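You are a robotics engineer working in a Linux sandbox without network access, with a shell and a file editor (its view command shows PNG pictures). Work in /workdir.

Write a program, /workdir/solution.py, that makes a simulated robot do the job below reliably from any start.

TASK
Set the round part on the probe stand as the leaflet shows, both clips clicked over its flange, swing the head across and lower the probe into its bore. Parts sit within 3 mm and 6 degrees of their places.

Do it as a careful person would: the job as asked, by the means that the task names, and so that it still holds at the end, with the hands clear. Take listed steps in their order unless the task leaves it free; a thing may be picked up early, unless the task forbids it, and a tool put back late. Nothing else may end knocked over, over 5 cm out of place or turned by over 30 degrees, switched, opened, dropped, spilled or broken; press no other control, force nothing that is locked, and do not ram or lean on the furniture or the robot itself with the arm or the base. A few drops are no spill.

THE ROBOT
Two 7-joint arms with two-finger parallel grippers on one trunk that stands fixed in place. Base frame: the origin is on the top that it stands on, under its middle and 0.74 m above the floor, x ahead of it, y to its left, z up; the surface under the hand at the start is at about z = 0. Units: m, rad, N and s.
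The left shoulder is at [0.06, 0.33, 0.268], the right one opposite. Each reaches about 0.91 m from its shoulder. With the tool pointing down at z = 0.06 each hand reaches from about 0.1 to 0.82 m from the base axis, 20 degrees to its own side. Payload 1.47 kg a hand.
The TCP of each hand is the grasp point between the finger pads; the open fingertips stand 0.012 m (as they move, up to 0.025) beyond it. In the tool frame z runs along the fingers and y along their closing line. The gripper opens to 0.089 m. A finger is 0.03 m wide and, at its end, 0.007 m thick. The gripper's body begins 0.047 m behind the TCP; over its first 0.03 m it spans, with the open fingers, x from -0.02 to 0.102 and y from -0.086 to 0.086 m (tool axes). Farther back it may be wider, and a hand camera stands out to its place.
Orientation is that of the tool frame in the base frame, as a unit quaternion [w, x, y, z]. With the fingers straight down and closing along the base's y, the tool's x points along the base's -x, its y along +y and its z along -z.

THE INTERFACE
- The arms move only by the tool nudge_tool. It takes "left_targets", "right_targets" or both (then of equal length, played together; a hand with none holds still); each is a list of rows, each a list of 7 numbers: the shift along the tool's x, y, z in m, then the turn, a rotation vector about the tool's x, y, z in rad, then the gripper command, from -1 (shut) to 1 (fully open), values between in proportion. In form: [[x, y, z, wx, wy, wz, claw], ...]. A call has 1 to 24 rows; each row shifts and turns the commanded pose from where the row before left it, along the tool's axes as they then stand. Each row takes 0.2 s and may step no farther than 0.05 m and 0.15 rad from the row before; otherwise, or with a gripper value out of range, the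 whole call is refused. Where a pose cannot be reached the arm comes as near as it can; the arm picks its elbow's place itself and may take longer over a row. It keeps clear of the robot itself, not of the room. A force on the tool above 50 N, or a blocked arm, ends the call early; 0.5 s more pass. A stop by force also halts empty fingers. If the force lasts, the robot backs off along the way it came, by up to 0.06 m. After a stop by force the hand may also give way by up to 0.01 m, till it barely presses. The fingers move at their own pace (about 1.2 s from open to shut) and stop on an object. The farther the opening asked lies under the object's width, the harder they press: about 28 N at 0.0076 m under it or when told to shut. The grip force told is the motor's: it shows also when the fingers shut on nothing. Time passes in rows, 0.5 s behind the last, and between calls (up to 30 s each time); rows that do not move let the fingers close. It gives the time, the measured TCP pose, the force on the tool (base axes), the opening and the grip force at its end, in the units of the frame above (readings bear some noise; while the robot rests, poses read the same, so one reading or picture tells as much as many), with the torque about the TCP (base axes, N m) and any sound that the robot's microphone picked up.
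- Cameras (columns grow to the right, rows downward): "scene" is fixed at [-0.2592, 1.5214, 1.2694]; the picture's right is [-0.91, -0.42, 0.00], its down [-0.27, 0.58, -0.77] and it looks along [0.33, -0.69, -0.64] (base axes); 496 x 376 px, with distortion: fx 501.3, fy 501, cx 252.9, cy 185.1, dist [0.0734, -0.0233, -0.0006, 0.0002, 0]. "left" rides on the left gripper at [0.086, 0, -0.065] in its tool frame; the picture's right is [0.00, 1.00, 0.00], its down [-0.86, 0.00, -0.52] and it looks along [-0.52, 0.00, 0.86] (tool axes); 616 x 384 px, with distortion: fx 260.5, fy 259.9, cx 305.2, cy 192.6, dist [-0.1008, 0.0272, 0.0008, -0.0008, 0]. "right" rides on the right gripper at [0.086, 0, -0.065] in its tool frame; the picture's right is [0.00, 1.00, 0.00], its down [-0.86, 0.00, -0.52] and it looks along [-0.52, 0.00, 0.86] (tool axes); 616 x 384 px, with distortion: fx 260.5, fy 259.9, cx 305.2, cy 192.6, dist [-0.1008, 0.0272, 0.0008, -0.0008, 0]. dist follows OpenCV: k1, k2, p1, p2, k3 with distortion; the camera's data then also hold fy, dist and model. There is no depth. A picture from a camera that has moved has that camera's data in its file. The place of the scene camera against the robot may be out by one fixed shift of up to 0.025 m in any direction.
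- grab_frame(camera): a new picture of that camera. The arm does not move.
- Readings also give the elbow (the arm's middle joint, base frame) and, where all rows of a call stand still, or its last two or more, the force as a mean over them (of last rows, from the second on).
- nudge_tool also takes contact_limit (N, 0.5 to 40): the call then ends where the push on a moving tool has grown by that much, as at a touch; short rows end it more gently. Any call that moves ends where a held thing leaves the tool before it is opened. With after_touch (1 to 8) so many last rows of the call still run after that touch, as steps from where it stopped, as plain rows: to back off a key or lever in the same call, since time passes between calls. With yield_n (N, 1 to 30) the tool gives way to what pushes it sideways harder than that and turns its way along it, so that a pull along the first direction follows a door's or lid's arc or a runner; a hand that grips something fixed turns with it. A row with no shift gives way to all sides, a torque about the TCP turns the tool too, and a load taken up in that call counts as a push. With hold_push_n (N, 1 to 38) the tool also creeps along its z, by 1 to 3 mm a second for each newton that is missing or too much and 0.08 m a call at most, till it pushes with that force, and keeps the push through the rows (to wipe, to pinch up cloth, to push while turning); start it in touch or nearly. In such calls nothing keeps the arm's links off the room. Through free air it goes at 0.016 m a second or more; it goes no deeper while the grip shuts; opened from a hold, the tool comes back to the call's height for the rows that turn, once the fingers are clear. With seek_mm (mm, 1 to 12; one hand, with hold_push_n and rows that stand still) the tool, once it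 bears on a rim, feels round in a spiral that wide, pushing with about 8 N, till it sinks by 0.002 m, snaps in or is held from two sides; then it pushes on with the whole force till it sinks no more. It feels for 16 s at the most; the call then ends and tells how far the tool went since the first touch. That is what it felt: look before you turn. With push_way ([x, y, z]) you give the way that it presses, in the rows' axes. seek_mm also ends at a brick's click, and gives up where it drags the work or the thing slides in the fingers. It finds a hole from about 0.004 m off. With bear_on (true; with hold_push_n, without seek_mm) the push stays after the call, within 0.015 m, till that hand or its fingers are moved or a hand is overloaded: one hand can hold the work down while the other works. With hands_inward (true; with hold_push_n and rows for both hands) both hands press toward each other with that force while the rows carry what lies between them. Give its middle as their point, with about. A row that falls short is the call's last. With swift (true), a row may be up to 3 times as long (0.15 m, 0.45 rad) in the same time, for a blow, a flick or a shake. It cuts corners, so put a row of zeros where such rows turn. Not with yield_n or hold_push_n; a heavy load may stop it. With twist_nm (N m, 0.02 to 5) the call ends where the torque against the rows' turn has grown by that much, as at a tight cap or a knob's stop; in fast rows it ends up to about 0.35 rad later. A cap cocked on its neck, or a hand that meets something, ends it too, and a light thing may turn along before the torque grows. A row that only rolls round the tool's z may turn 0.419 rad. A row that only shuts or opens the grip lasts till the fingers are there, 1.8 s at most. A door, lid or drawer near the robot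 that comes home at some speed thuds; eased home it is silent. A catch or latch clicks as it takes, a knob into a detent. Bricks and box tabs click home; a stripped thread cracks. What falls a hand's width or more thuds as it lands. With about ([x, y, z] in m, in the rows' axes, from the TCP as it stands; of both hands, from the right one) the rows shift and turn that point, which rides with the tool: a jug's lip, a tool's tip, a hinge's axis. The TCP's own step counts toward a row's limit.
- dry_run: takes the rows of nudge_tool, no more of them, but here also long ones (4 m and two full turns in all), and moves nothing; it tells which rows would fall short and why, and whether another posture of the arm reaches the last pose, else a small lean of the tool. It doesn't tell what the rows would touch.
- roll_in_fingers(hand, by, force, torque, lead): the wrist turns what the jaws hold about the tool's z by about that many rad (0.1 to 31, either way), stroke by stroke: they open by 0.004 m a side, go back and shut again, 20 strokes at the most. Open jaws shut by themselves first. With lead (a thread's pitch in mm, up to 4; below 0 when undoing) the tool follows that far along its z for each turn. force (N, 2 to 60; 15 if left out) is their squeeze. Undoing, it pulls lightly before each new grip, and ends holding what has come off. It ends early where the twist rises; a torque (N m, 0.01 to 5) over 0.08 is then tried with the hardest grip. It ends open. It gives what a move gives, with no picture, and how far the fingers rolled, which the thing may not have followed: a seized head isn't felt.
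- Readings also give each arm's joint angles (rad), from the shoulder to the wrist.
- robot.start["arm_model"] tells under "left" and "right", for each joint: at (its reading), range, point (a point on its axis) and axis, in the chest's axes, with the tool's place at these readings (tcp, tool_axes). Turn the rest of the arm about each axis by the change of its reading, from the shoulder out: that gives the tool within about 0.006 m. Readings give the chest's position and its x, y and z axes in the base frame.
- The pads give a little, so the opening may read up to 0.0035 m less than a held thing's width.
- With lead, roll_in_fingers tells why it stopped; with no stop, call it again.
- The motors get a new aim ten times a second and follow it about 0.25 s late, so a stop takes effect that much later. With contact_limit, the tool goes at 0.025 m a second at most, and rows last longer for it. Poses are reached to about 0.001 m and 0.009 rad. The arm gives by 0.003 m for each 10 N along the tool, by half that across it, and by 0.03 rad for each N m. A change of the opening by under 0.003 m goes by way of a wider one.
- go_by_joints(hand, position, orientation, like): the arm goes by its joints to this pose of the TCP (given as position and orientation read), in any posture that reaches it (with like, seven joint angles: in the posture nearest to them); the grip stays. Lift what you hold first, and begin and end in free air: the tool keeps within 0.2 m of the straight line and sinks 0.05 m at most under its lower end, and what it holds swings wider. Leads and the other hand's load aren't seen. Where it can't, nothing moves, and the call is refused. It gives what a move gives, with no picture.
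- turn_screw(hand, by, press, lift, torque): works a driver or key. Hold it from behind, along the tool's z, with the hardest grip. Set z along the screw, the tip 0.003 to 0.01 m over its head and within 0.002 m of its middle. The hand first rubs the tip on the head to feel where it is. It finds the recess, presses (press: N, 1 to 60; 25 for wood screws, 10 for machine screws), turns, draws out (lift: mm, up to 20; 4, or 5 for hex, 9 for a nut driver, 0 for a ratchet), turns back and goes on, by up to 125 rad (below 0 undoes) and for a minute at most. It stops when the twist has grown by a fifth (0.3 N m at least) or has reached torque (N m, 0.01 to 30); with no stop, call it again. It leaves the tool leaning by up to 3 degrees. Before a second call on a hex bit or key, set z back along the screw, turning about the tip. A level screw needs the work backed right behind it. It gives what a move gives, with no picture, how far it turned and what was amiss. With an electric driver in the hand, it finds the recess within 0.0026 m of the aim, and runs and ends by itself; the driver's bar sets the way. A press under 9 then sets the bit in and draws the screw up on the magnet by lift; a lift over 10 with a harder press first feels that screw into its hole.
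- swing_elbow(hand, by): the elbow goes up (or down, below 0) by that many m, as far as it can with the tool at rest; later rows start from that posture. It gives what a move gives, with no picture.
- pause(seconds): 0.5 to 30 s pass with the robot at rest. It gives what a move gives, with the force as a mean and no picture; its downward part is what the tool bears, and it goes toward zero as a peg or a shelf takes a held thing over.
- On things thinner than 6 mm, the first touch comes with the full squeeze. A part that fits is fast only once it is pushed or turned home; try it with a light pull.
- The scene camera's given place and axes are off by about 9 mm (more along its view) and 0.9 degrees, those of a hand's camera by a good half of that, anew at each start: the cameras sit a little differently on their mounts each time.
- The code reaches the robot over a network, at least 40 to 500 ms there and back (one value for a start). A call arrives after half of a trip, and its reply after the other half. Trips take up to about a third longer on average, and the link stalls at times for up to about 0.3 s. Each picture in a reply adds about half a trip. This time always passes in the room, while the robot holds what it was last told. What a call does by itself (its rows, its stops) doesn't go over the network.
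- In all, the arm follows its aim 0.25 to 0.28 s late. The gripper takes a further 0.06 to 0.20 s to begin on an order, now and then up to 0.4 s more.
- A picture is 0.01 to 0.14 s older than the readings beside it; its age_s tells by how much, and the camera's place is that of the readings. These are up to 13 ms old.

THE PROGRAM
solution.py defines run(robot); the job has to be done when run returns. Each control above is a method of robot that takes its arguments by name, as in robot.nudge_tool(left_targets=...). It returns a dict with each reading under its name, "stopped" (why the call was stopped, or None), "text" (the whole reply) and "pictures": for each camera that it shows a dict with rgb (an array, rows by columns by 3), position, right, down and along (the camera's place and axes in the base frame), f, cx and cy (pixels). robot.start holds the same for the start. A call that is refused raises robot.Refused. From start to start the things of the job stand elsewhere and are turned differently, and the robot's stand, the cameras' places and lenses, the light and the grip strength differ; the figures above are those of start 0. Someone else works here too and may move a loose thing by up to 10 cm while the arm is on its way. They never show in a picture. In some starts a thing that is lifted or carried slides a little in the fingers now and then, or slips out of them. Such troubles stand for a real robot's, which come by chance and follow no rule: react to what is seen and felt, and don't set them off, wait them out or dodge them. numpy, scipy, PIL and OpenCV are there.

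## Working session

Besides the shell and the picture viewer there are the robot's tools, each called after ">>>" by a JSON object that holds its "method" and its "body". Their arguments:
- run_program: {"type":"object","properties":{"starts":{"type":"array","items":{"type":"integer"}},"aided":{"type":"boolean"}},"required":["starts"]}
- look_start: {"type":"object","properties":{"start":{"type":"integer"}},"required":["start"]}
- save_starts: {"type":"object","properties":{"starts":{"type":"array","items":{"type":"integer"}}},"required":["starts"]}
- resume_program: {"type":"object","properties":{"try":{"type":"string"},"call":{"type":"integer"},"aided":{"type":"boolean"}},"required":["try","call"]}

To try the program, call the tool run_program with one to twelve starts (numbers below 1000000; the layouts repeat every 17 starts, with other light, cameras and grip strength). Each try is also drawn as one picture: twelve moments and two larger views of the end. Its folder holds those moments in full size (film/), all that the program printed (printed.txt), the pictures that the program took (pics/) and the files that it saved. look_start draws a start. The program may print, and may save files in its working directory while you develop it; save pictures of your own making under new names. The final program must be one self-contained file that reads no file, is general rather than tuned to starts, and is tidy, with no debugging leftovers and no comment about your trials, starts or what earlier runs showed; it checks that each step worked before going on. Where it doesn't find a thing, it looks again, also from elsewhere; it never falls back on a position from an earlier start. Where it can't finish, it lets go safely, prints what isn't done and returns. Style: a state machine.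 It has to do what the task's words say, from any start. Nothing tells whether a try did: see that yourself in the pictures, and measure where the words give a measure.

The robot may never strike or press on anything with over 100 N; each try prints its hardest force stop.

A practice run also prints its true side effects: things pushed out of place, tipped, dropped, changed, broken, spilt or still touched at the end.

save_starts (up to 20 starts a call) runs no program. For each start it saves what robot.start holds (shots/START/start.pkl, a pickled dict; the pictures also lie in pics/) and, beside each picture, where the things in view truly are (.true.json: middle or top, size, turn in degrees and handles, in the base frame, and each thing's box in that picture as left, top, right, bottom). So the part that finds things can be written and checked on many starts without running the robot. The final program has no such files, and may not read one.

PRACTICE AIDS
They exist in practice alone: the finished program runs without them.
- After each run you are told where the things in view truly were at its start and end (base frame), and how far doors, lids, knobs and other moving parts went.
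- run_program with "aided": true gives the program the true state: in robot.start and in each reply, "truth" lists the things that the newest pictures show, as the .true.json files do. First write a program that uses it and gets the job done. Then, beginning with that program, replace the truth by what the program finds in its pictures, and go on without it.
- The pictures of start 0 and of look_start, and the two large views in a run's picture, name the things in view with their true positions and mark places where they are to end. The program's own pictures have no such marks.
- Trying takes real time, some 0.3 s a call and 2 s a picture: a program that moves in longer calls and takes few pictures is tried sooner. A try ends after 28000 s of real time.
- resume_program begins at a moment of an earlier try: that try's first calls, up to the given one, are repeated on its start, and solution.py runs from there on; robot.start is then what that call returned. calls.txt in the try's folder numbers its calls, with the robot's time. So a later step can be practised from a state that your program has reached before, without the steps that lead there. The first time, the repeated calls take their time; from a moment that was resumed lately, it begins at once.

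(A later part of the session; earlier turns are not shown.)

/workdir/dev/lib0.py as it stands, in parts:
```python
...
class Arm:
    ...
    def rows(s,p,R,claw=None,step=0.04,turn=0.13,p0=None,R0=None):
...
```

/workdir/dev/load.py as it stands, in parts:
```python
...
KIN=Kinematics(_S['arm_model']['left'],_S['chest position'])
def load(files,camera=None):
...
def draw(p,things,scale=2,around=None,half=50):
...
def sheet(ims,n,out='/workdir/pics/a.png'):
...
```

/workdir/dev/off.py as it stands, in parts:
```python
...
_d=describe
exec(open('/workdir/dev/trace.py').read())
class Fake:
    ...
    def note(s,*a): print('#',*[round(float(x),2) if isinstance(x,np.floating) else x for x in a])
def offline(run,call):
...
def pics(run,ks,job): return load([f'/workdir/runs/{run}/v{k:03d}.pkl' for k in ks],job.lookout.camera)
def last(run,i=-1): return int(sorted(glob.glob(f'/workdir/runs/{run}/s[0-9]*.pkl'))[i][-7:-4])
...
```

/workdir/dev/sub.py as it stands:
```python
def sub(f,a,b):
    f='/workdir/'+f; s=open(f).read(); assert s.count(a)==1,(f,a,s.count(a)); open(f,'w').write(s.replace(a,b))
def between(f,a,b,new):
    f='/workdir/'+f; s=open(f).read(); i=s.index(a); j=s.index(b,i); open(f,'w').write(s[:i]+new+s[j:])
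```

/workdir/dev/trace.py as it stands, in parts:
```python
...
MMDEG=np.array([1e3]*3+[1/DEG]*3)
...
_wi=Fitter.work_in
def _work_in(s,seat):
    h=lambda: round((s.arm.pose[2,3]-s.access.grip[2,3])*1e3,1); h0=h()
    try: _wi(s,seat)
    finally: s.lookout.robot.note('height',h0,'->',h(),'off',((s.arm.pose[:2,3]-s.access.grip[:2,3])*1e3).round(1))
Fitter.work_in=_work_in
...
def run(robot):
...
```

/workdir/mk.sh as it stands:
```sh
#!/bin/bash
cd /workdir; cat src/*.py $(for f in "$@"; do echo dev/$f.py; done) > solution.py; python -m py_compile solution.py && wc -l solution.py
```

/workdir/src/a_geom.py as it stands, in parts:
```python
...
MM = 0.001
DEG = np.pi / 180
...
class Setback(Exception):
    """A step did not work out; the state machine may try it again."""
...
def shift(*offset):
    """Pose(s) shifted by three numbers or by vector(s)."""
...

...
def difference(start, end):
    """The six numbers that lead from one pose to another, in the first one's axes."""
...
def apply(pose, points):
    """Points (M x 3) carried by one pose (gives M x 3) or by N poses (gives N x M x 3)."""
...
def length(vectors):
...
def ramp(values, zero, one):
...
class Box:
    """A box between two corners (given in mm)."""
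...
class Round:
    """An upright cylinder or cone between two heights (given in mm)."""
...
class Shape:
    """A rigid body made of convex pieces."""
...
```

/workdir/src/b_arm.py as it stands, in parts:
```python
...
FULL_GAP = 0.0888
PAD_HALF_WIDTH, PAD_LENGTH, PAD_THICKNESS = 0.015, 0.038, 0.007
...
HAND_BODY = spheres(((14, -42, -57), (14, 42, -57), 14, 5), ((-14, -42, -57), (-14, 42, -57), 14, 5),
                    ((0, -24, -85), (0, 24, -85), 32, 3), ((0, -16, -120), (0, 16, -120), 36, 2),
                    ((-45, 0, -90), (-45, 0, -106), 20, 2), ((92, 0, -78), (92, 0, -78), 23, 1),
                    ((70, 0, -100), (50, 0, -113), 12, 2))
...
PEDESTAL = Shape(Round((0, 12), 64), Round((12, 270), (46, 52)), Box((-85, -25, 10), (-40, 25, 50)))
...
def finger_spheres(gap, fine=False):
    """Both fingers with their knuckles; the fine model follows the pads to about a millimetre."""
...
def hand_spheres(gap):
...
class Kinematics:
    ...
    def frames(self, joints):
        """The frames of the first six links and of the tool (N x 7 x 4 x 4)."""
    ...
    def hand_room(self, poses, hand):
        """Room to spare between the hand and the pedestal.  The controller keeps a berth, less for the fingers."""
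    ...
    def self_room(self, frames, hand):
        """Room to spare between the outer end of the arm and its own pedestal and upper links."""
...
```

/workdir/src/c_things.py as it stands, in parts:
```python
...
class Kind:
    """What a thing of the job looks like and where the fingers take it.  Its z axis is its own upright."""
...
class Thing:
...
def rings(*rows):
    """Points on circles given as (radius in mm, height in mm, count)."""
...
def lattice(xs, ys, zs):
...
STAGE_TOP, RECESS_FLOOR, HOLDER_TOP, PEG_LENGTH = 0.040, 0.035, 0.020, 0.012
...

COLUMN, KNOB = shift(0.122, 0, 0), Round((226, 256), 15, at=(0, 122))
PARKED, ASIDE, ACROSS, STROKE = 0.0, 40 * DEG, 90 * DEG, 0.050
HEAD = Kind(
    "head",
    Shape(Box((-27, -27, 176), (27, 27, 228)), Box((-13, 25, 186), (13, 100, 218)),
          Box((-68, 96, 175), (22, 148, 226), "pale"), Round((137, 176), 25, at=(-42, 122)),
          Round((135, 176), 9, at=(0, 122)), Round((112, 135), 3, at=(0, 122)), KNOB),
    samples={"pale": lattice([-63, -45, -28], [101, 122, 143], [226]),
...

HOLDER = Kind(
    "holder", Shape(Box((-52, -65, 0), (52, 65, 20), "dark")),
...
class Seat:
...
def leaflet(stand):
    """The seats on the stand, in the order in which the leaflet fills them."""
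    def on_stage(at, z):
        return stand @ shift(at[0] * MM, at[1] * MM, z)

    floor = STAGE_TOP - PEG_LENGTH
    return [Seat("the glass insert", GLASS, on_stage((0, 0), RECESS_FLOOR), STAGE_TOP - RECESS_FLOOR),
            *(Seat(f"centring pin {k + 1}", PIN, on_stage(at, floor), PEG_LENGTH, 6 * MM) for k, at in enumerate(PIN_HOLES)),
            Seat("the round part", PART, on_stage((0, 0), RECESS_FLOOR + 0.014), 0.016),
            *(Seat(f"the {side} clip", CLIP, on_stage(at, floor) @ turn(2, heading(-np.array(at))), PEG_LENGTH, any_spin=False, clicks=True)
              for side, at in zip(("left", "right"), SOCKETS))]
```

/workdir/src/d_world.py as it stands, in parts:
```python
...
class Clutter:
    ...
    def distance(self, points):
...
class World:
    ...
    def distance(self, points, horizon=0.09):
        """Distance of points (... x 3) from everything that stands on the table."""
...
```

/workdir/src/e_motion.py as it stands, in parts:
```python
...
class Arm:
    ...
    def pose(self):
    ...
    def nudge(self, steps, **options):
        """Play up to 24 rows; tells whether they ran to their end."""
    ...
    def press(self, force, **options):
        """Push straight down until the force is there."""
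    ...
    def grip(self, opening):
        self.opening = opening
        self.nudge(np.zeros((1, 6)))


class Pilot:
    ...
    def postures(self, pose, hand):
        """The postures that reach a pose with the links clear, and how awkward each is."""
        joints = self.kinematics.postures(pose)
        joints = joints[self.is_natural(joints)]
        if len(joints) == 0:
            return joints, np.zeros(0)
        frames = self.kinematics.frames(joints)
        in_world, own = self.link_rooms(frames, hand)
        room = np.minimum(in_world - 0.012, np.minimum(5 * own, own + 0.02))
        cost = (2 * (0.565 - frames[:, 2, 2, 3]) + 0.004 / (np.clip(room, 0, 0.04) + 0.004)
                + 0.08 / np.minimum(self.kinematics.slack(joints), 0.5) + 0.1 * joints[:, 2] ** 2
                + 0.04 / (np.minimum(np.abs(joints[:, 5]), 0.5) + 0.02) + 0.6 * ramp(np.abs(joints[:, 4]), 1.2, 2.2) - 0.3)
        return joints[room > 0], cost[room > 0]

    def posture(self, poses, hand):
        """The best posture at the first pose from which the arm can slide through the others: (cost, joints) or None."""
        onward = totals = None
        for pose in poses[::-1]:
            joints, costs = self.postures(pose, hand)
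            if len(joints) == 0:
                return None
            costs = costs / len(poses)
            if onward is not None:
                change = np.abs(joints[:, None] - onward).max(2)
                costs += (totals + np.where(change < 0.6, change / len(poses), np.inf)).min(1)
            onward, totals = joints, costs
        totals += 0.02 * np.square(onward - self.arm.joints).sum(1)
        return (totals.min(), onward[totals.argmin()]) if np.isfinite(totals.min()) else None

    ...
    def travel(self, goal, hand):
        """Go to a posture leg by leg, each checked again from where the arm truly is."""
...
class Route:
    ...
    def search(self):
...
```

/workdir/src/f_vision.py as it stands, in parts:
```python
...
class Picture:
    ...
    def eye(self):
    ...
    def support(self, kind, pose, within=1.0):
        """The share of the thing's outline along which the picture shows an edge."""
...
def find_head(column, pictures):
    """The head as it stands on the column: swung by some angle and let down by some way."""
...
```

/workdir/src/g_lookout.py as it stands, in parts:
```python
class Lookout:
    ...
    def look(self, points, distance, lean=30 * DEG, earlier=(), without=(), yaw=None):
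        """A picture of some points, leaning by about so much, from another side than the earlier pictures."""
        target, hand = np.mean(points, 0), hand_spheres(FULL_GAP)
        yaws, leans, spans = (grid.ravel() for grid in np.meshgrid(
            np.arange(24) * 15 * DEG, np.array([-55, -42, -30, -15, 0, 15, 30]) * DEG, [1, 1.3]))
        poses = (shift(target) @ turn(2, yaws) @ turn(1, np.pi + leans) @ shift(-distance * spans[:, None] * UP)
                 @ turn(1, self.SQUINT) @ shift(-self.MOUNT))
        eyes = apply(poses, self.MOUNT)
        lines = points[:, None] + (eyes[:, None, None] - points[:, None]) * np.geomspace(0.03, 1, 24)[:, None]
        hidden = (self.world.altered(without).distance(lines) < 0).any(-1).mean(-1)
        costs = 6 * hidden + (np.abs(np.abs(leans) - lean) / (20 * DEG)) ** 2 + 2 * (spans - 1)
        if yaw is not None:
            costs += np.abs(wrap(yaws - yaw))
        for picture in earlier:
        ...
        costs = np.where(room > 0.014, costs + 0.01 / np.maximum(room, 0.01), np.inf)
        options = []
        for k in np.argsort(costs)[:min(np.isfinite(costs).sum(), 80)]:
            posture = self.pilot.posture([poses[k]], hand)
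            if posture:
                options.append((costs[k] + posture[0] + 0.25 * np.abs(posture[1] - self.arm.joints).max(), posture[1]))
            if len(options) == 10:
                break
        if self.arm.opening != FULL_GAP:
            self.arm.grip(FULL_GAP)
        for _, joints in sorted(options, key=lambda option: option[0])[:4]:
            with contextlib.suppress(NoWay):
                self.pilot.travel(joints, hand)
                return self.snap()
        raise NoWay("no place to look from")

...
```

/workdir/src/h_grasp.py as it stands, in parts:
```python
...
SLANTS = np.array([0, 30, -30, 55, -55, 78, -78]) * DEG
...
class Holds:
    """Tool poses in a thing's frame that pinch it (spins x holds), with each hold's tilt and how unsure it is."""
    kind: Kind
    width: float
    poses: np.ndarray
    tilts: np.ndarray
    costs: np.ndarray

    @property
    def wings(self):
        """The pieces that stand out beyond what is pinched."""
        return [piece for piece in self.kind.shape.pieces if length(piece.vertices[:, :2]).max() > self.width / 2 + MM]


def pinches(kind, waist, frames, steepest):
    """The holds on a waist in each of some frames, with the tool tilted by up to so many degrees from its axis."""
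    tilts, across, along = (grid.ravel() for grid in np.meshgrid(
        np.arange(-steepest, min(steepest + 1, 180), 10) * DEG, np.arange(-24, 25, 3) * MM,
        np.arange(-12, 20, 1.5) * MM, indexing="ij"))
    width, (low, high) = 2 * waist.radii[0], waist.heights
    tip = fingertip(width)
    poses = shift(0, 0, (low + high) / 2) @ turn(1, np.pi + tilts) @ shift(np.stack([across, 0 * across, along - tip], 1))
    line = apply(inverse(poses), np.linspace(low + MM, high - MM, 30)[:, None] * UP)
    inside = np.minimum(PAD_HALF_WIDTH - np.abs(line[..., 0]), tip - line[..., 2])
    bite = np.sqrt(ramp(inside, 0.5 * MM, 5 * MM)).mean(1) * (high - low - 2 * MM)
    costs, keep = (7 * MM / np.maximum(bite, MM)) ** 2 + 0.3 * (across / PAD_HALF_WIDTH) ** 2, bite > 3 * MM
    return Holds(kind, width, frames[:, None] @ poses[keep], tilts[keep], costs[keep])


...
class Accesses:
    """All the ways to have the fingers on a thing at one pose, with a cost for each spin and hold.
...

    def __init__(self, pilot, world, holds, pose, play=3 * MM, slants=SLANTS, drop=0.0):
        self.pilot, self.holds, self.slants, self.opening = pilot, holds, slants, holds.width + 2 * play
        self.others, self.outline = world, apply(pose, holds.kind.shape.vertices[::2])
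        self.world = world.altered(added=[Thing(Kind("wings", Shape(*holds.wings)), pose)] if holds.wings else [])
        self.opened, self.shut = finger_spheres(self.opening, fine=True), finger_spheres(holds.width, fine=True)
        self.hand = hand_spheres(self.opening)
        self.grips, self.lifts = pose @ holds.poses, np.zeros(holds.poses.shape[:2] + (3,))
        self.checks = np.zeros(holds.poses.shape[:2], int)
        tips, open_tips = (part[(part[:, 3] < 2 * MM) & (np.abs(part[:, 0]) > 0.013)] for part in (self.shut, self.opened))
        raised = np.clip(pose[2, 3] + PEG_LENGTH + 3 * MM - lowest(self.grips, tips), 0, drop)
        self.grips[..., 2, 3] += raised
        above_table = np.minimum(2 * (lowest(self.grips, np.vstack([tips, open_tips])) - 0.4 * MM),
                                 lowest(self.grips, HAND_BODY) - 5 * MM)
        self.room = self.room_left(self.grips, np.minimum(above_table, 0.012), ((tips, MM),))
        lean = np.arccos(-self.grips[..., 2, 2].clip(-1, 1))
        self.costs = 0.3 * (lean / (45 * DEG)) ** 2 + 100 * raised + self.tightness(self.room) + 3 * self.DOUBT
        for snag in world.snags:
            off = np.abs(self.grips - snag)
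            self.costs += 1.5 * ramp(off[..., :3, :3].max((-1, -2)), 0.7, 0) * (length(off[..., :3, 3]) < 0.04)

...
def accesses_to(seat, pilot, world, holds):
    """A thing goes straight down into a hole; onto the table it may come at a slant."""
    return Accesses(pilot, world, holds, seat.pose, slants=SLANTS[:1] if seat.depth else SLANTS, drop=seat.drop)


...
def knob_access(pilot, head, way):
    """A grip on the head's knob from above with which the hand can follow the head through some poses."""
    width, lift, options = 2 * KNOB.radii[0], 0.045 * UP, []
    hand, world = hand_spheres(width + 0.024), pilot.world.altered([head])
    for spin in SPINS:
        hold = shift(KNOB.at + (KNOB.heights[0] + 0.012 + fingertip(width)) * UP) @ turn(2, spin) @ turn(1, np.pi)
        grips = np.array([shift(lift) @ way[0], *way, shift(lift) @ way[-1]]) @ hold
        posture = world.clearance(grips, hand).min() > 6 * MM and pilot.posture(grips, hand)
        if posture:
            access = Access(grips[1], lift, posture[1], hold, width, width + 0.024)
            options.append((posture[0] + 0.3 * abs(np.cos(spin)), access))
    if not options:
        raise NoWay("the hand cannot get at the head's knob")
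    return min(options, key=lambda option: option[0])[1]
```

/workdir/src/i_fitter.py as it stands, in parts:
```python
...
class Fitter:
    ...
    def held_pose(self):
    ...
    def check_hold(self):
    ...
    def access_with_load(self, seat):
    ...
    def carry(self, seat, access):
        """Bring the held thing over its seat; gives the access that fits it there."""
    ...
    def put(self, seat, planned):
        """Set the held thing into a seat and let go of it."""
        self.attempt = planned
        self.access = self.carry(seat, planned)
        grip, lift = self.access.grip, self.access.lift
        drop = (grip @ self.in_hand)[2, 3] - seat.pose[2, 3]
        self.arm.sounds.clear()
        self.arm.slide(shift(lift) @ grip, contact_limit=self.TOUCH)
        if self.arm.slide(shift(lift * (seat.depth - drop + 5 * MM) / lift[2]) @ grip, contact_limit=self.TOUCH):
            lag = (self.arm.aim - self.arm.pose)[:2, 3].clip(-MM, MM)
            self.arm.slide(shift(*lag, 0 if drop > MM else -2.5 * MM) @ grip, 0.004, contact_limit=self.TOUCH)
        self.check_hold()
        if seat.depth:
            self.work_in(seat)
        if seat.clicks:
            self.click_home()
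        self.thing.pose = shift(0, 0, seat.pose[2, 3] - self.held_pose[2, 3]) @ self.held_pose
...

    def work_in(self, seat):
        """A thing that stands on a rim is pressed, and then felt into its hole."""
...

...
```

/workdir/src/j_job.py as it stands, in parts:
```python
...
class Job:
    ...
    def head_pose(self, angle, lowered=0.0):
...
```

```bash
cd /workdir && export OMP_NUM_THREADS=1; cat > t.py <<'EOF'
exec(open('/workdir/dev/load.py').read())
D=pickle.load(open('/workdir/runs/028_start4/probe.pkl','rb')); base=KIN.base[:3,3]; rows=[]; OK=[]; BAD=[]
for d in D:
    m=re.search(r'\(row (\d+): (.*?); short by ([\d.]+)',d['text'])
    k=int(m.group(1))-1 if m else 24
    OK+=[(T,d['gap']) for T in d['poses'][max(1,k-1):k]]
    if not m or 'body' not in m.group(2) or k<2: continue
    T=d['poses'][k].copy(); out=(T[:3,3]-base)*[1,1,0]; r=length(out); BAD.append((T.copy(),d['gap'])); T[:3,3]+=out/r*0.0025
    hand=hand_spheres(d['gap']); h=apply(T,hand[:,:3]); dist=PEDESTAL.pieces[1].distance(h-base)-hand[:,3]
    P=KIN.postures(T)
    if not len(P): continue
    q=P[np.square(P-d['q']).sum(1).argmin()]
    lean=np.degrees(np.arcsin(T[:3,2]@out/r)); side=np.degrees(np.arcsin(T[:3,1]@out/r)); xo=T[:3,0]@out/r
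    rows.append((d['gap']*1e3,lean,side,xo*10,T[2,3]*1e3,(r+.0025)*1e3,float(m.group(3))*1e3,KIN.hand_room(T[None],hand)[0]*1e3,KIN.self_room(KIN.frames(q),hand)[0]*1e3,dist[:len(HAND_BODY)].min()*1e3,dist[len(HAND_BODY):].min()*1e3,dist.argmin()))
R=np.array(rows); R=R[np.argsort(-R[:,7])]; np.set_printoptions(precision=0); print('gap lean side xo z r short handroom self body fingers which'); print(R[:24].round().astype(int)); print(np.percentile(R[:,7],[10,25,50,75,90]))
# greedy cover: tool points whose least distance over OK poses is as great as possible
G=lattice(np.arange(-60,101,10),np.arange(0,81,7.5),np.arange(-130,26,7.5)); G2=G*[1,-1,1]
def dist(S):
    T=np.array([s[0] for s in S]); return np.minimum(*[length((apply(T,g)-base)[...,:2]) for g in (G,G2)])
lo=dist(OK).min(0); B=dist(BAD); left=np.ones(len(BAD),bool)
for i in range(6):
    hit=(B<lo)&left[:,None]; j=hit.sum(0).argmax(); print(G[j]*1e3,round(lo[j]*1e3),hit[:,j].sum(),'of',left.sum()); left&=~hit[:,j]
EOF
python t.py
```

```text
gap lean side xo z r short handroom self body fingers which
[[ 60   0  45  -7  46 187   6  44 -59  68  86  17]
 [ 89   0  45  -7  46 188   5  42 -78  66  83  17]
 [ 60   0 -17  10  30 178   4  42 -18  66 106  16]
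 [ 20   0  44  -7  47 188   5  41 -80  65  93  17]
 [ 89   0  -4  10  30 178   5  40 -19  64 117  16]
 [ 60   0  39  -8  47 188   5  33 -88  57  93  17]
 [ 20  -6  50   6  42 142   4  24  24  48  52   5]
 [ 89  -8 -40   8  34 137   4  24  24  48  49  15]
 [ 60  -8  39   8  29 137   5  24  24  48  54  15]
 [ 20  -4  68   4  39 152   7  23  23  51  47  33]
 [ 89 -59   6   5  56  93   3  23  23  73  37  34]
 [ 20   0 -88   0  55 162   5  22  22  58  46  23]
 [ 60 -31 -36   6  78 122   6  21  21  66  35  24]
 [ 89 -23 -64   2  47 137   4  21  21  70  35  24]
 [ 89 -46 -34   4  40 117   7  20  20  80  34  24]
 [ 20 -29 -57   3  40 112   4  20  20  55  34  24]
 [ 60  -5 -58   5  30 148   5  20 -20  50  44  23]
 [ 60 -23 -63  -2  64 127   4  19  19  61  33  27]
 [ 60 -60   1   5  33  98   5  18  18  79  32  34]
 [ 60 -56 -16  -5  70 108   5  17  -4  55  31  27]
 [ 20  -8  34   8  39 133   5  17  17  41  59  15]
 [ 89 -46 -34  -4  41 113   8  16  16  59  30  27]
 [ 89  -9  30   8  37 132   7  16  16  40  51  15]
 [ 89   0  90   0  27 177   5  15  12  73  39  33]]
[-14.  -4.   6.  16.  23.]
[-50.  60.  20.] 29 8 of 90
[ 10.  68. -32.] 70 8 of 82
[ 90.   0. -85.] 84 7 of 74
[ 10.   0. -32.] 108 3 of 67
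[60. 60. 20.] 28 3 of 64
[-10.  75.  -2.] 54 2 of 61
```

```bash
cd /workdir && cat > t.py <<'EOF'
exec(open('/workdir/dev/sub.py').read())
sub('src/e_motion.py',"""        room = np.minimum(in_world - 0.012, np.minimum(5 * own, own + 0.02))
        cost = (2 * (0.565 - frames[:, 2, 2, 3]) + 0.004 / (np.clip(room, 0, 0.04) + 0.004)
""","""        room = np.minimum(in_world - 0.012, 5 * own)
        cost = (2 * (0.565 - frames[:, 2, 2, 3]) + 0.004 / (np.clip(room, 0, 0.04) + 0.004) + 1.5 * ramp(own, 0.025, 0)
""")
sub('src/e_motion.py',"""        totals += 0.02 * np.square(onward - self.arm.joints).sum(1)
""","""        totals += (0.02 if self.arm.opening else 0.08) * np.square(onward - self.arm.joints).sum(1)
""")
sub('src/e_motion.py','''        """The best posture at the first pose from which the arm can slide through the others: (cost, joints) or None."""
''','''        """The best posture at the first pose from which the arm can slide through the others: (cost, joints) or None.

        A posture near the present one is preferred, the more so with a load.
        """
''')
sub('src/g_lookout.py',"""        target, hand = np.mean(points, 0), hand_spheres(FULL_GAP)
""","""        target, hand = np.mean(points, 0), hand_spheres(FULL_GAP)
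        if self.arm.opening != FULL_GAP:
            hand = np.vstack([hand, finger_spheres(self.arm.gap)])
""")
sub('src/g_lookout.py',"""        if self.arm.opening != FULL_GAP:
            self.arm.grip(FULL_GAP)
        for _, joints in sorted(options, key=lambda option: option[0])[:4]:
            with contextlib.suppress(NoWay):
                self.pilot.travel(joints, hand)
""","""        for _, joints in sorted(options, key=lambda option: option[0])[:4]:
            with contextlib.suppress(NoWay):
                self.pilot.travel(joints, hand_spheres(self.arm.gap))
                self.arm.grip(FULL_GAP)
""")
sub('src/e_motion.py',"""        self.opening = opening
        self.nudge(np.zeros((1, 6)))
""","""        if opening != self.opening:
            self.opening = opening
            self.nudge(np.zeros((1, 6)))
""")
sub('src/h_grasp.py',"""    costs, keep = (7 * MM / np.maximum(bite, MM)) ** 2 + 0.3 * (across / PAD_HALF_WIDTH) ** 2, bite > 3 * MM
    return Holds(kind, width, frames[:, None] @ poses[keep], tilts[keep], costs[keep])
""","""    keep = bite > 3 * MM
    costs = (7 * MM / bite[keep]) ** 2 + (4.5 * MM / bite[keep]) ** 6 + 0.3 * (across[keep] / PAD_HALF_WIDTH) ** 2
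    return Holds(kind, width, frames[:, None] @ poses[keep], tilts[keep], costs)
""")
sub('src/h_grasp.py',"slants=SLANTS, drop=0.0):","slants=SLANTS, depth=0.0, drop=0.0):")
sub('src/h_grasp.py',"pose[2, 3] + PEG_LENGTH + 3 * MM - lowest","pose[2, 3] + depth + 3 * MM - lowest")
sub('src/h_grasp.py',"""    return Accesses(pilot, world, holds, seat.pose, slants=SLANTS[:1] if seat.depth else SLANTS, drop=seat.drop)""",
"""    return Accesses(pilot, world, holds, seat.pose, 3 * MM, SLANTS[:1] if seat.depth else SLANTS, seat.depth, seat.drop)""")
sub('src/h_grasp.py',"pose, play=3 * MM, slants","pose, play, slants")
sub('src/c_things.py',"on_stage((0, 0), RECESS_FLOOR), STAGE_TOP - RECESS_FLOOR),","on_stage((0, 0), RECESS_FLOOR), STAGE_TOP - RECESS_FLOOR, 4 * MM),")
sub('src/i_fitter.py',"""        self.access = self.carry(seat, planned)
""","""        self.access = self.carry(seat, self.access_with_load(seat) or planned)
""")
sub('src/i_fitter.py',"shift(*lag, 0 if drop > MM else -2.5 * MM)","shift(*lag, -2.5 * MM)")
sub('src/i_fitter.py',"""            self.work_in(seat)
""","""            self.work_in(seat, min(drop + (4 if seat.clicks else 2) * MM, seat.depth - 1.75 * MM))
""")
between('src/i_fitter.py',"    def work_in(self, seat):","    @property\n    def has_clicked",'''    def work_in(self, seat, highest):
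        """A thing that stands too high, on a rim, is pressed and then felt into its hole."""
        for force, options in ((6.0, {}), (self.PUSH, {"seek_mm": 5})):
            if self.held_pose[2, 3] > seat.pose[2, 3] + highest and not self.has_clicked:
                self.arm.press(force, **options)
        self.check_hold()
        if seat.kind.anchor and self.held_pose[2, 3] > seat.pose[2, 3] + max(highest, seat.depth - 4 * MM):
            raise Setback(f"the {seat.kind.name} does not go into its hole")

''')
sub('dev/trace.py',"""def _work_in(s,seat):
    h=lambda: round((s.arm.pose[2,3]-s.access.grip[2,3])*1e3,1); h0=h()
    try: _wi(s,seat)
    finally: s.lookout.robot.note('height',h0,'->',h(),'off',""","""def _work_in(s,seat,hi):
    h=lambda: round((s.held_pose[2,3]-seat.pose[2,3])*1e3,1); h0=h()
    try: _wi(s,seat,hi)
    finally: s.lookout.robot.note('height',h0,'->',h(),'lim',round(hi*1e3,1),'off',""")
EOF
python t.py; ./mk.sh hook trace; cat dev/plan1.py; cat > t.py <<'EOF'
exec(open('/workdir/dev/off.py').read())
import glob
job=offline('027_start38',last('027_start38')); n=len(glob.glob('/workdir/runs/027_start38/v*.pkl')); P=pics('027_start38',range(n-7,n),job); P.pop(2) if False else None
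ims=[]
for p,(a,z) in zip(P,[(0,0)]*3+[(90,0)]*3+[(90,.0498)]*2):
    pass
import subprocess; print(subprocess.run("W=120 ./lg 027_start38 | grep -E 'PIC|STATE' | tail -16",shell=True,capture_output=True,text=True).stdout)
EOF
python t.py
```

```text
2051 solution.py
exec(open('/workdir/dev/off.py').read())
lean=lambda a: round(np.arccos(-a.grip[2,2].clip(-1,1))/DEG)
slant=lambda a: (f"~{np.arccos(a.lift[2]/length(a.lift))/DEG:.0f}" if a.lift[2]<0.04 else '')+('F' if abs(a.joints[4])>1.6 else '')
def routed(job,q,hand):
    t0=time.process_time()
    try: r=Route(job.pilot,q,hand); s=f"{len(r.stops)}"+(f"({len(r.nodes)}n)" if len(r.nodes)>150 else '')
    except NoWay: s='NOWAY'
    setq(job,q); return s
def plan_layout(k):
    job=layout(k); out=[]
    for seat in job.seats:
        kind=seat.kind; t0=time.process_time(); s=kind.name[:4]
        if not job.loose(kind): continue
        thing=min(job.loose(kind),key=lambda t:-0.5*t.is_upright-0.3*t.quality)
        for _ in range(4):
            for ang,play in ((0,4),(0,2.5),(40,4)):
                job.head.pose=job.stand.pose@COLUMN@turn(2,ang*DEG); t1=time.process_time(); tr=Planner(job.pilot,thing,seat,play*MM).best()
                if tr: s+=(f' @{ang}' if ang else '')+(' tight' if play<4 else '')+f' p{time.process_time()-t1:.0f}s'; break
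            if not tr: s+=f" NONE{(thing.middle[:2]*1e3).round()}"; break
            g=tr.goal; s+=f" {'S' if g is seat else 'H' if g.depth else 'T'+str((g.pose[:2,3]*1e3).round())}{tr.cost:.1f} {lean(tr.pick)}{slant(tr.pick)}/{lean(tr.put)}{slant(tr.put)}"
            if tr.pick.width==0.0125: s+=' shank'
            s+=' r'+routed(job,tr.pick.joints,hand_spheres(tr.pick.opening)); job.world.things.remove(thing)
            core=apply(inverse(tr.pick.hold),kind.shape.core[::2]); s+=','+routed(job,tr.put.joints,np.vstack([hand_spheres(tr.pick.width),np.insert(core,3,0.4*kind.shape.reach,1)]))
            thing.pose=g.pose.copy(); job.world.things.append(thing)
            if g is seat: break
            if g.depth and not kind.is_round: thing.pose=tr.put.grip@inverse(tr.put.hold); thing.pose[2,3]=g.pose[2,3]
        out.append(s+f" {time.process_time()-t0:.0f}s"); thing.pose=seat.pose; seat.thing=thing
    print(k,' | '.join(out),flush=True)
if __name__=='__main__':
    for k in map(int,sys.argv[1:]): plan_layout(k)
# STATE check call 316
319 PIC v082
323 PIC v083
326 PIC v084
# STATE choose call 326
# STATE swing call 326
329 PIC v085
331 PIC v086
334 PIC v087
# STATE lower call 339
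342 PIC v088
344 PIC v089
347 PIC v090
# STATE finish call 352
355 PIC v091
357 PIC v092
```

```bash
cd /workdir && export OMP_NUM_THREADS=1; cat > t.py <<'EOF'
exec(open('/workdir/dev/off.py').read())
job=offline('027_start38',last('027_start38')); P=pics('027_start38',[85,86,88,89,91,92],job)
ims=[draw(p,[Thing(HEAD,job.head_pose(a*DEG,z))],1) for p,(a,z) in zip(P,[(0,0)]*2+[(90,0)]*2+[(89.8,.0498)]*2)]
sheet(ims,2)
EOF
python t.py
```

```text
(no output)
```

View /workdir/pics/a.png

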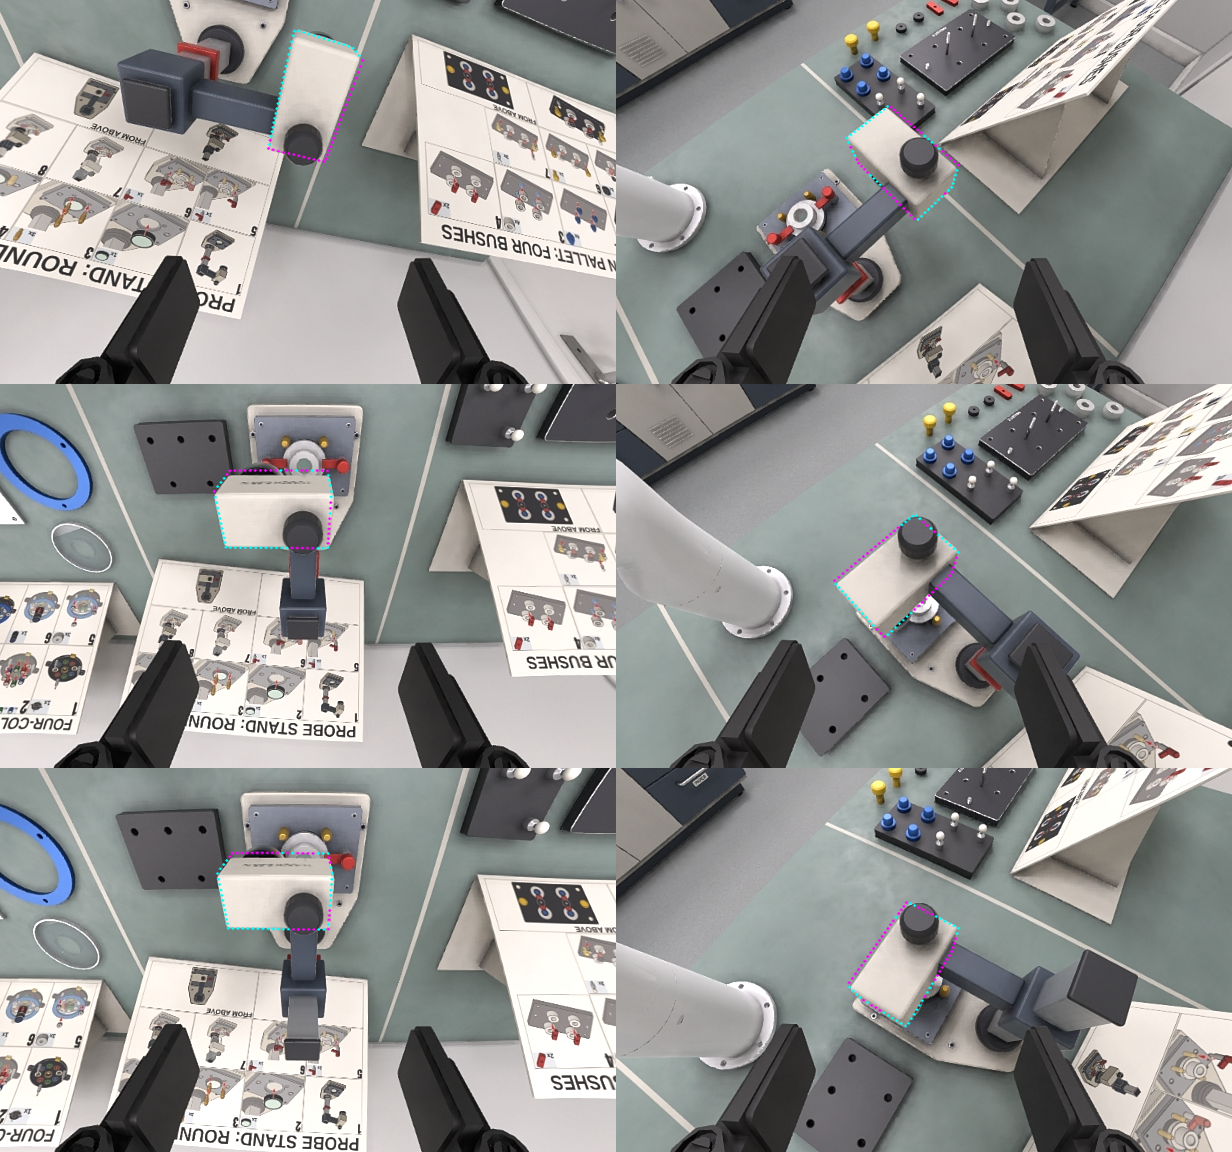

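```bash
cd /workdir && export OMP_NUM_THREADS=1; cat > t.py <<'EOF'
exec(open('/workdir/dev/off.py').read())
job=offline('027_start38',last('027_start38')); P=pics('027_start38',[85,86,88,89,91,92],job)
poses=[job.head_pose(a*DEG,z) for a,z in [(0,0)]*2+[(90,0)]*2+[(89.8,.0498)]*2]
def score(shape): 
    k=Kind('h',shape); return np.mean([p.support(k,T,1.0) for p,T in zip(P,poses)])
def opt(x,make):
    x=np.array(x,float); best=score(make(x))
    for step in (2,1,1,0.5,0.5):
        for i in range(len(x)):
            for s in (-2,-1,1,2):
                y=x.copy(); y[i]+=s*step; v=score(make(y))
                if v>best: best,x=v,y
    return x,best
def rounded(x):
    b=Box(x[:3],x[3:6],'pale'); r=x[6]*MM; mid=(b.low+b.high)/2
    b.vertices=np.vstack([b.vertices-np.sign(b.vertices-mid)*r*(1-e) for e in np.eye(3)]); return Shape(b)
print(score(Shape(HEAD.shape.pieces[2])))
print(opt([-68,96,175,22,148,226],lambda x:Shape(Box(x[:3],x[3:],'pale'))))
print(opt([-68,96,175,22,148,226,2],rounded))
print(opt([226,256,15,0,122],lambda x:Shape(Round(x[:2],x[2],'dark',x[3:]))))
EOF
python t.py
```

```text
0.24118272177879305
(array([-70. ,  96. , 183.5,  24. , 146. , 224. ]), np.float64(0.6348552266655623))
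(array([-70.,  96., 181.,  24., 146., 226.,   2.]), np.float64(0.673642047914663))
(array([221.5, 250.5,  15. ,   0.5, 122. ]), np.float64(0.7517812242277775))
```

```bash
cd /workdir && export OMP_NUM_THREADS=1; cat > t.py <<'EOF'
exec(open('/workdir/dev/sub.py').read())
between('src/c_things.py',"COLUMN, KNOB =","HOLDER = Kind(",'''COLUMN, KNOB = shift(0.122, 0, 0), Round((223, 251), 15, "dark", at=(0, 122))
PARKED, ASIDE, ACROSS, STROKE = 0.0, 40 * DEG, 90 * DEG, 0.050
HEAD = Kind(
    "head",
    Shape(Box((-27, -27, 176), (27, 27, 228)), Box((-13, 25, 186), (13, 100, 218)),
          Box((-70, 96, 183), (24, 146, 224), "pale"), Box((-70, 96, 177), (24, 148, 226)),
          Round((137, 177), 25, at=(-42, 122)), Round((135, 177), 9, at=(0, 122)), Round((112, 135), 3, at=(0, 122)),
          Round((226, 252), 15, at=(0, 122))),
    samples={"pale": lattice([-63, -45, -28], [101, 122, 143], [226]),
             "dark": rings((10, 250, 8)) + KNOB.at, "slate": lattice([-8, 8], [40, 60, 80], [218])},
    marks=(KNOB,))

''')
sub('src/h_grasp.py',"KNOB.heights[0] + 0.012","KNOB.heights[0] + 0.011")
exec(open('/workdir/dev/off.py').read())
job=offline('027_start38',last('027_start38')); P=pics('027_start38',[85,86,88,89,91,92],job)
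for k in (0,2,4):
    h=find_head(job.head_pose(0),P[k:k+2]); print(h.quality,(difference(job.head_pose(0),h.pose)*MMDEG)[[5,2]])
EOF
python t.py; ./mk.sh hook trace; (python dev/plan1.py 0 1 2 3 4 5 6 7 8 > p1.txt 2>&1 & python dev/plan1.py 9 10 11 12 13 14 15 16 > p2.txt 2>&1; wait); cat p1.txt p2.txt; ls lay
```

```text
0.8294174159820542 [-0.075 -0.091]
0.7971203492570438 [89.813 -0.163]
0.8190473631554918 [ 89.858 -50.041]
2053 solution.py
0 glas p1s S3.8 40/40 r2,4(198n) 1s | cent p2s T[144. 648.]2.5 40/40 r1,2 p1s S1.6 10/10 r1,2 3s | cent p0s S1.2 0/0 r4(207n),3 1s | cent p5s T[377. 187.]10.4 25/25 r1,2 p4s T[121. -99.]0.9 0/0 r3,2 p3s S6.2 60/30 r3,3 13s | roun p1s S1.9 0/0 r2,2 1s | clip p2s S3.8 56/30 r3,3 2s | clip p3s T[410. 204.]4.1 33/33 r2,2 p2s H4.1 8/80 r2,3 p7s S2.3 0F/0 r2,4 13s
1 glas p2s S3.3 0/0F r2,3 2s | cent p1s S1.9 20/20F r2,4(199n) 2s | cent p1s S2.0 30/30 r2,2 1s | cent p1s S1.8 0/0F r2,2 1s | roun @40 p5s S3.4 50/50F r5(181n),3(249n) 8s | clip p4s H4.8 8F/80 r2,4 p7s S2.3 10/10F r2,3(172n) 12s | clip p6s T[370.  12.]2.3 6/6 shank r3,5 p3s H4.0 6/80 r2,3 p3s S1.8 10/10 r2,2 12s
2 glas p2s S3.1 30/30 r2,2 2s | cent p2s S2.1 20/20F r2,2 2s | cent p2s S2.3 40/40 r4,2 2s | cent p1s S1.9 0/0F r1,2 1s | roun p1s S4.2 40~55F/40 r3,5(281n) 2s | clip p4s T[408.  25.]3.0 5F/5 r2,4(155n) p5s H4.9 9/80 r2,5 p7s S2.2 0/0F r2,2 17s | clip p4s H4.1 9/80 r2,3 p2s S1.8 10/10 r1,2 7s
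3 glas p0s S3.0 0/0 r2,3 1s | cent p3s S2.7 30/30F r1,3 3s | cent p0s S1.6 0/0F r2,2 1s | cent p0s S1.5 0/0F r2,3 1s | roun p1s S2.8 30/30 r3(240n),2 2s | clip p3s S4.9 5F/90 r2,5(292n) 4s | clip p8s H5.4 47/40 r3(288n),3 p3s S1.8 10/10 r1,2 12s
4 glas p0s S2.4 0/0 r2,2 0s | cent p1s S1.6 10/10 r2,3 1s | cent p0s S1.3 0/0 r2,3 1s | cent p1s S1.4 0/0 r1,2 1s | roun p2s S2.0 10/10 r1,2 2s | clip p7s H7.3 14/80 r3,3 p4s S2.3 20/20 r1,3 12s | clip p8s H5.9 44/40 r2,2 p5s S1.9 20/20 r1,3 13s
5 glas p1s S3.3 30/30 r2,2 1s | cent p7s S3.2 30/30F r1,3 7s | cent p2s S2.1 20/20 r5,3 3s | cent p3s S1.5 20/20 r1,3 3s | roun p1s S4.4 40~55F/40 r5,6 3s | clip p5s H5.8 48/40 r1,2 p8s S2.2 0/0F r1,2 14s | clip p8s T[382. -12.]2.1 7/7 shank r2,3 p3s H4.0 7/80 r2,3 p3s S1.9 10/10 r2,2 15s
6 glas p4s S3.6 10F/10 r2,4(213n) 5s | cent p1s S1.9 20/20F r2,3 2s | cent p1s S1.9 10/10 r2,3 1s | cent p1s S1.7 20/20 r2,3 1s | roun @40 p1s S2.3 30/30 r4,5 5s | clip p3s T[397.  50.]2.1 2/2 r2,3 p3s H4.4 8/80 r2,4 p5s S2.1 10/10 r2,4(205n) 13s | clip p3s H4.7 43~42/40 r6,3 p4s S2.0 10/10 r1,2 9s
7 glas p0s S2.1 0/0 r2,2 1s | cent p2s S1.8 20/20 r3,3 2s | cent p2s S1.7 20/20 r1,2 2s | cent p1s S1.7 0/0 r1,2 1s | roun p1s S3.2 40~55/40 r3,4(172n) 2s | clip p2s S4.4 8F/80 r3,3 3s | clip p6s H4.5 8/80 r3,3 p3s S1.7 0/0 r2,2 10s
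8 cent p1s S1.3 0/0 r1,3 1s | cent p2s S4.1 48F/10 r3,5(169n) 3s | cent tight p3s T[ 47. 697.]11.1 40/40 r2,3 p2s S4.6 10/80 r2,3 7s | roun p1s S1.6 0/0 r2,2 1s | clip p2s S4.6 5F/90 r3,4 3s | clip p3s H4.4 9/80 r3,3 p2s S1.7 10/10 r2,3 5s
9 glas p1s S3.6 30/30 r2,3 1s | cent p2s S1.8 30/30 r1,3 2s | cent p1s S1.6 10/10 r1,3 1s | cent p0s S1.3 0/0 r4,3 1s | roun p2s S2.1 0F/0 r2,3 2s | clip p4s T[ 51. 648.]3.4 22/22 r2,3 p2s H4.6 9/80 r2,3 p3s S2.0 10/10 r2,3 9s | clip p3s T[ 69. 648.]2.3 2/2 r5(412n),5(525n) p2s H4.7 8/80 r2,3 p3s S1.7 20/20 r1,2 11s
Traceback (most recent call last):
  File "/workdir/dev/plan1.py", line 30, in <module>
    for k in map(int,sys.argv[1:]): plan_layout(k)
                                    ~~~~~~~~~~~^^^
  File "/workdir/dev/plan1.py", line 10, in plan_layout
    job=layout(k); out=[]
  File "<string>", line 23, in layout
FileNotFoundError: [Errno 2] No such file or directory: '/workdir/lay/s010.pkl'
s000.pkl
s001.pkl
s002.pkl
s003.pkl
s004.pkl
s005.pkl
s006.pkl
s007.pkl
s008.pkl
s009.pkl
s011.pkl
s012.pkl
s013.pkl
s014.pkl
s015.pkl
s016.pkl
```

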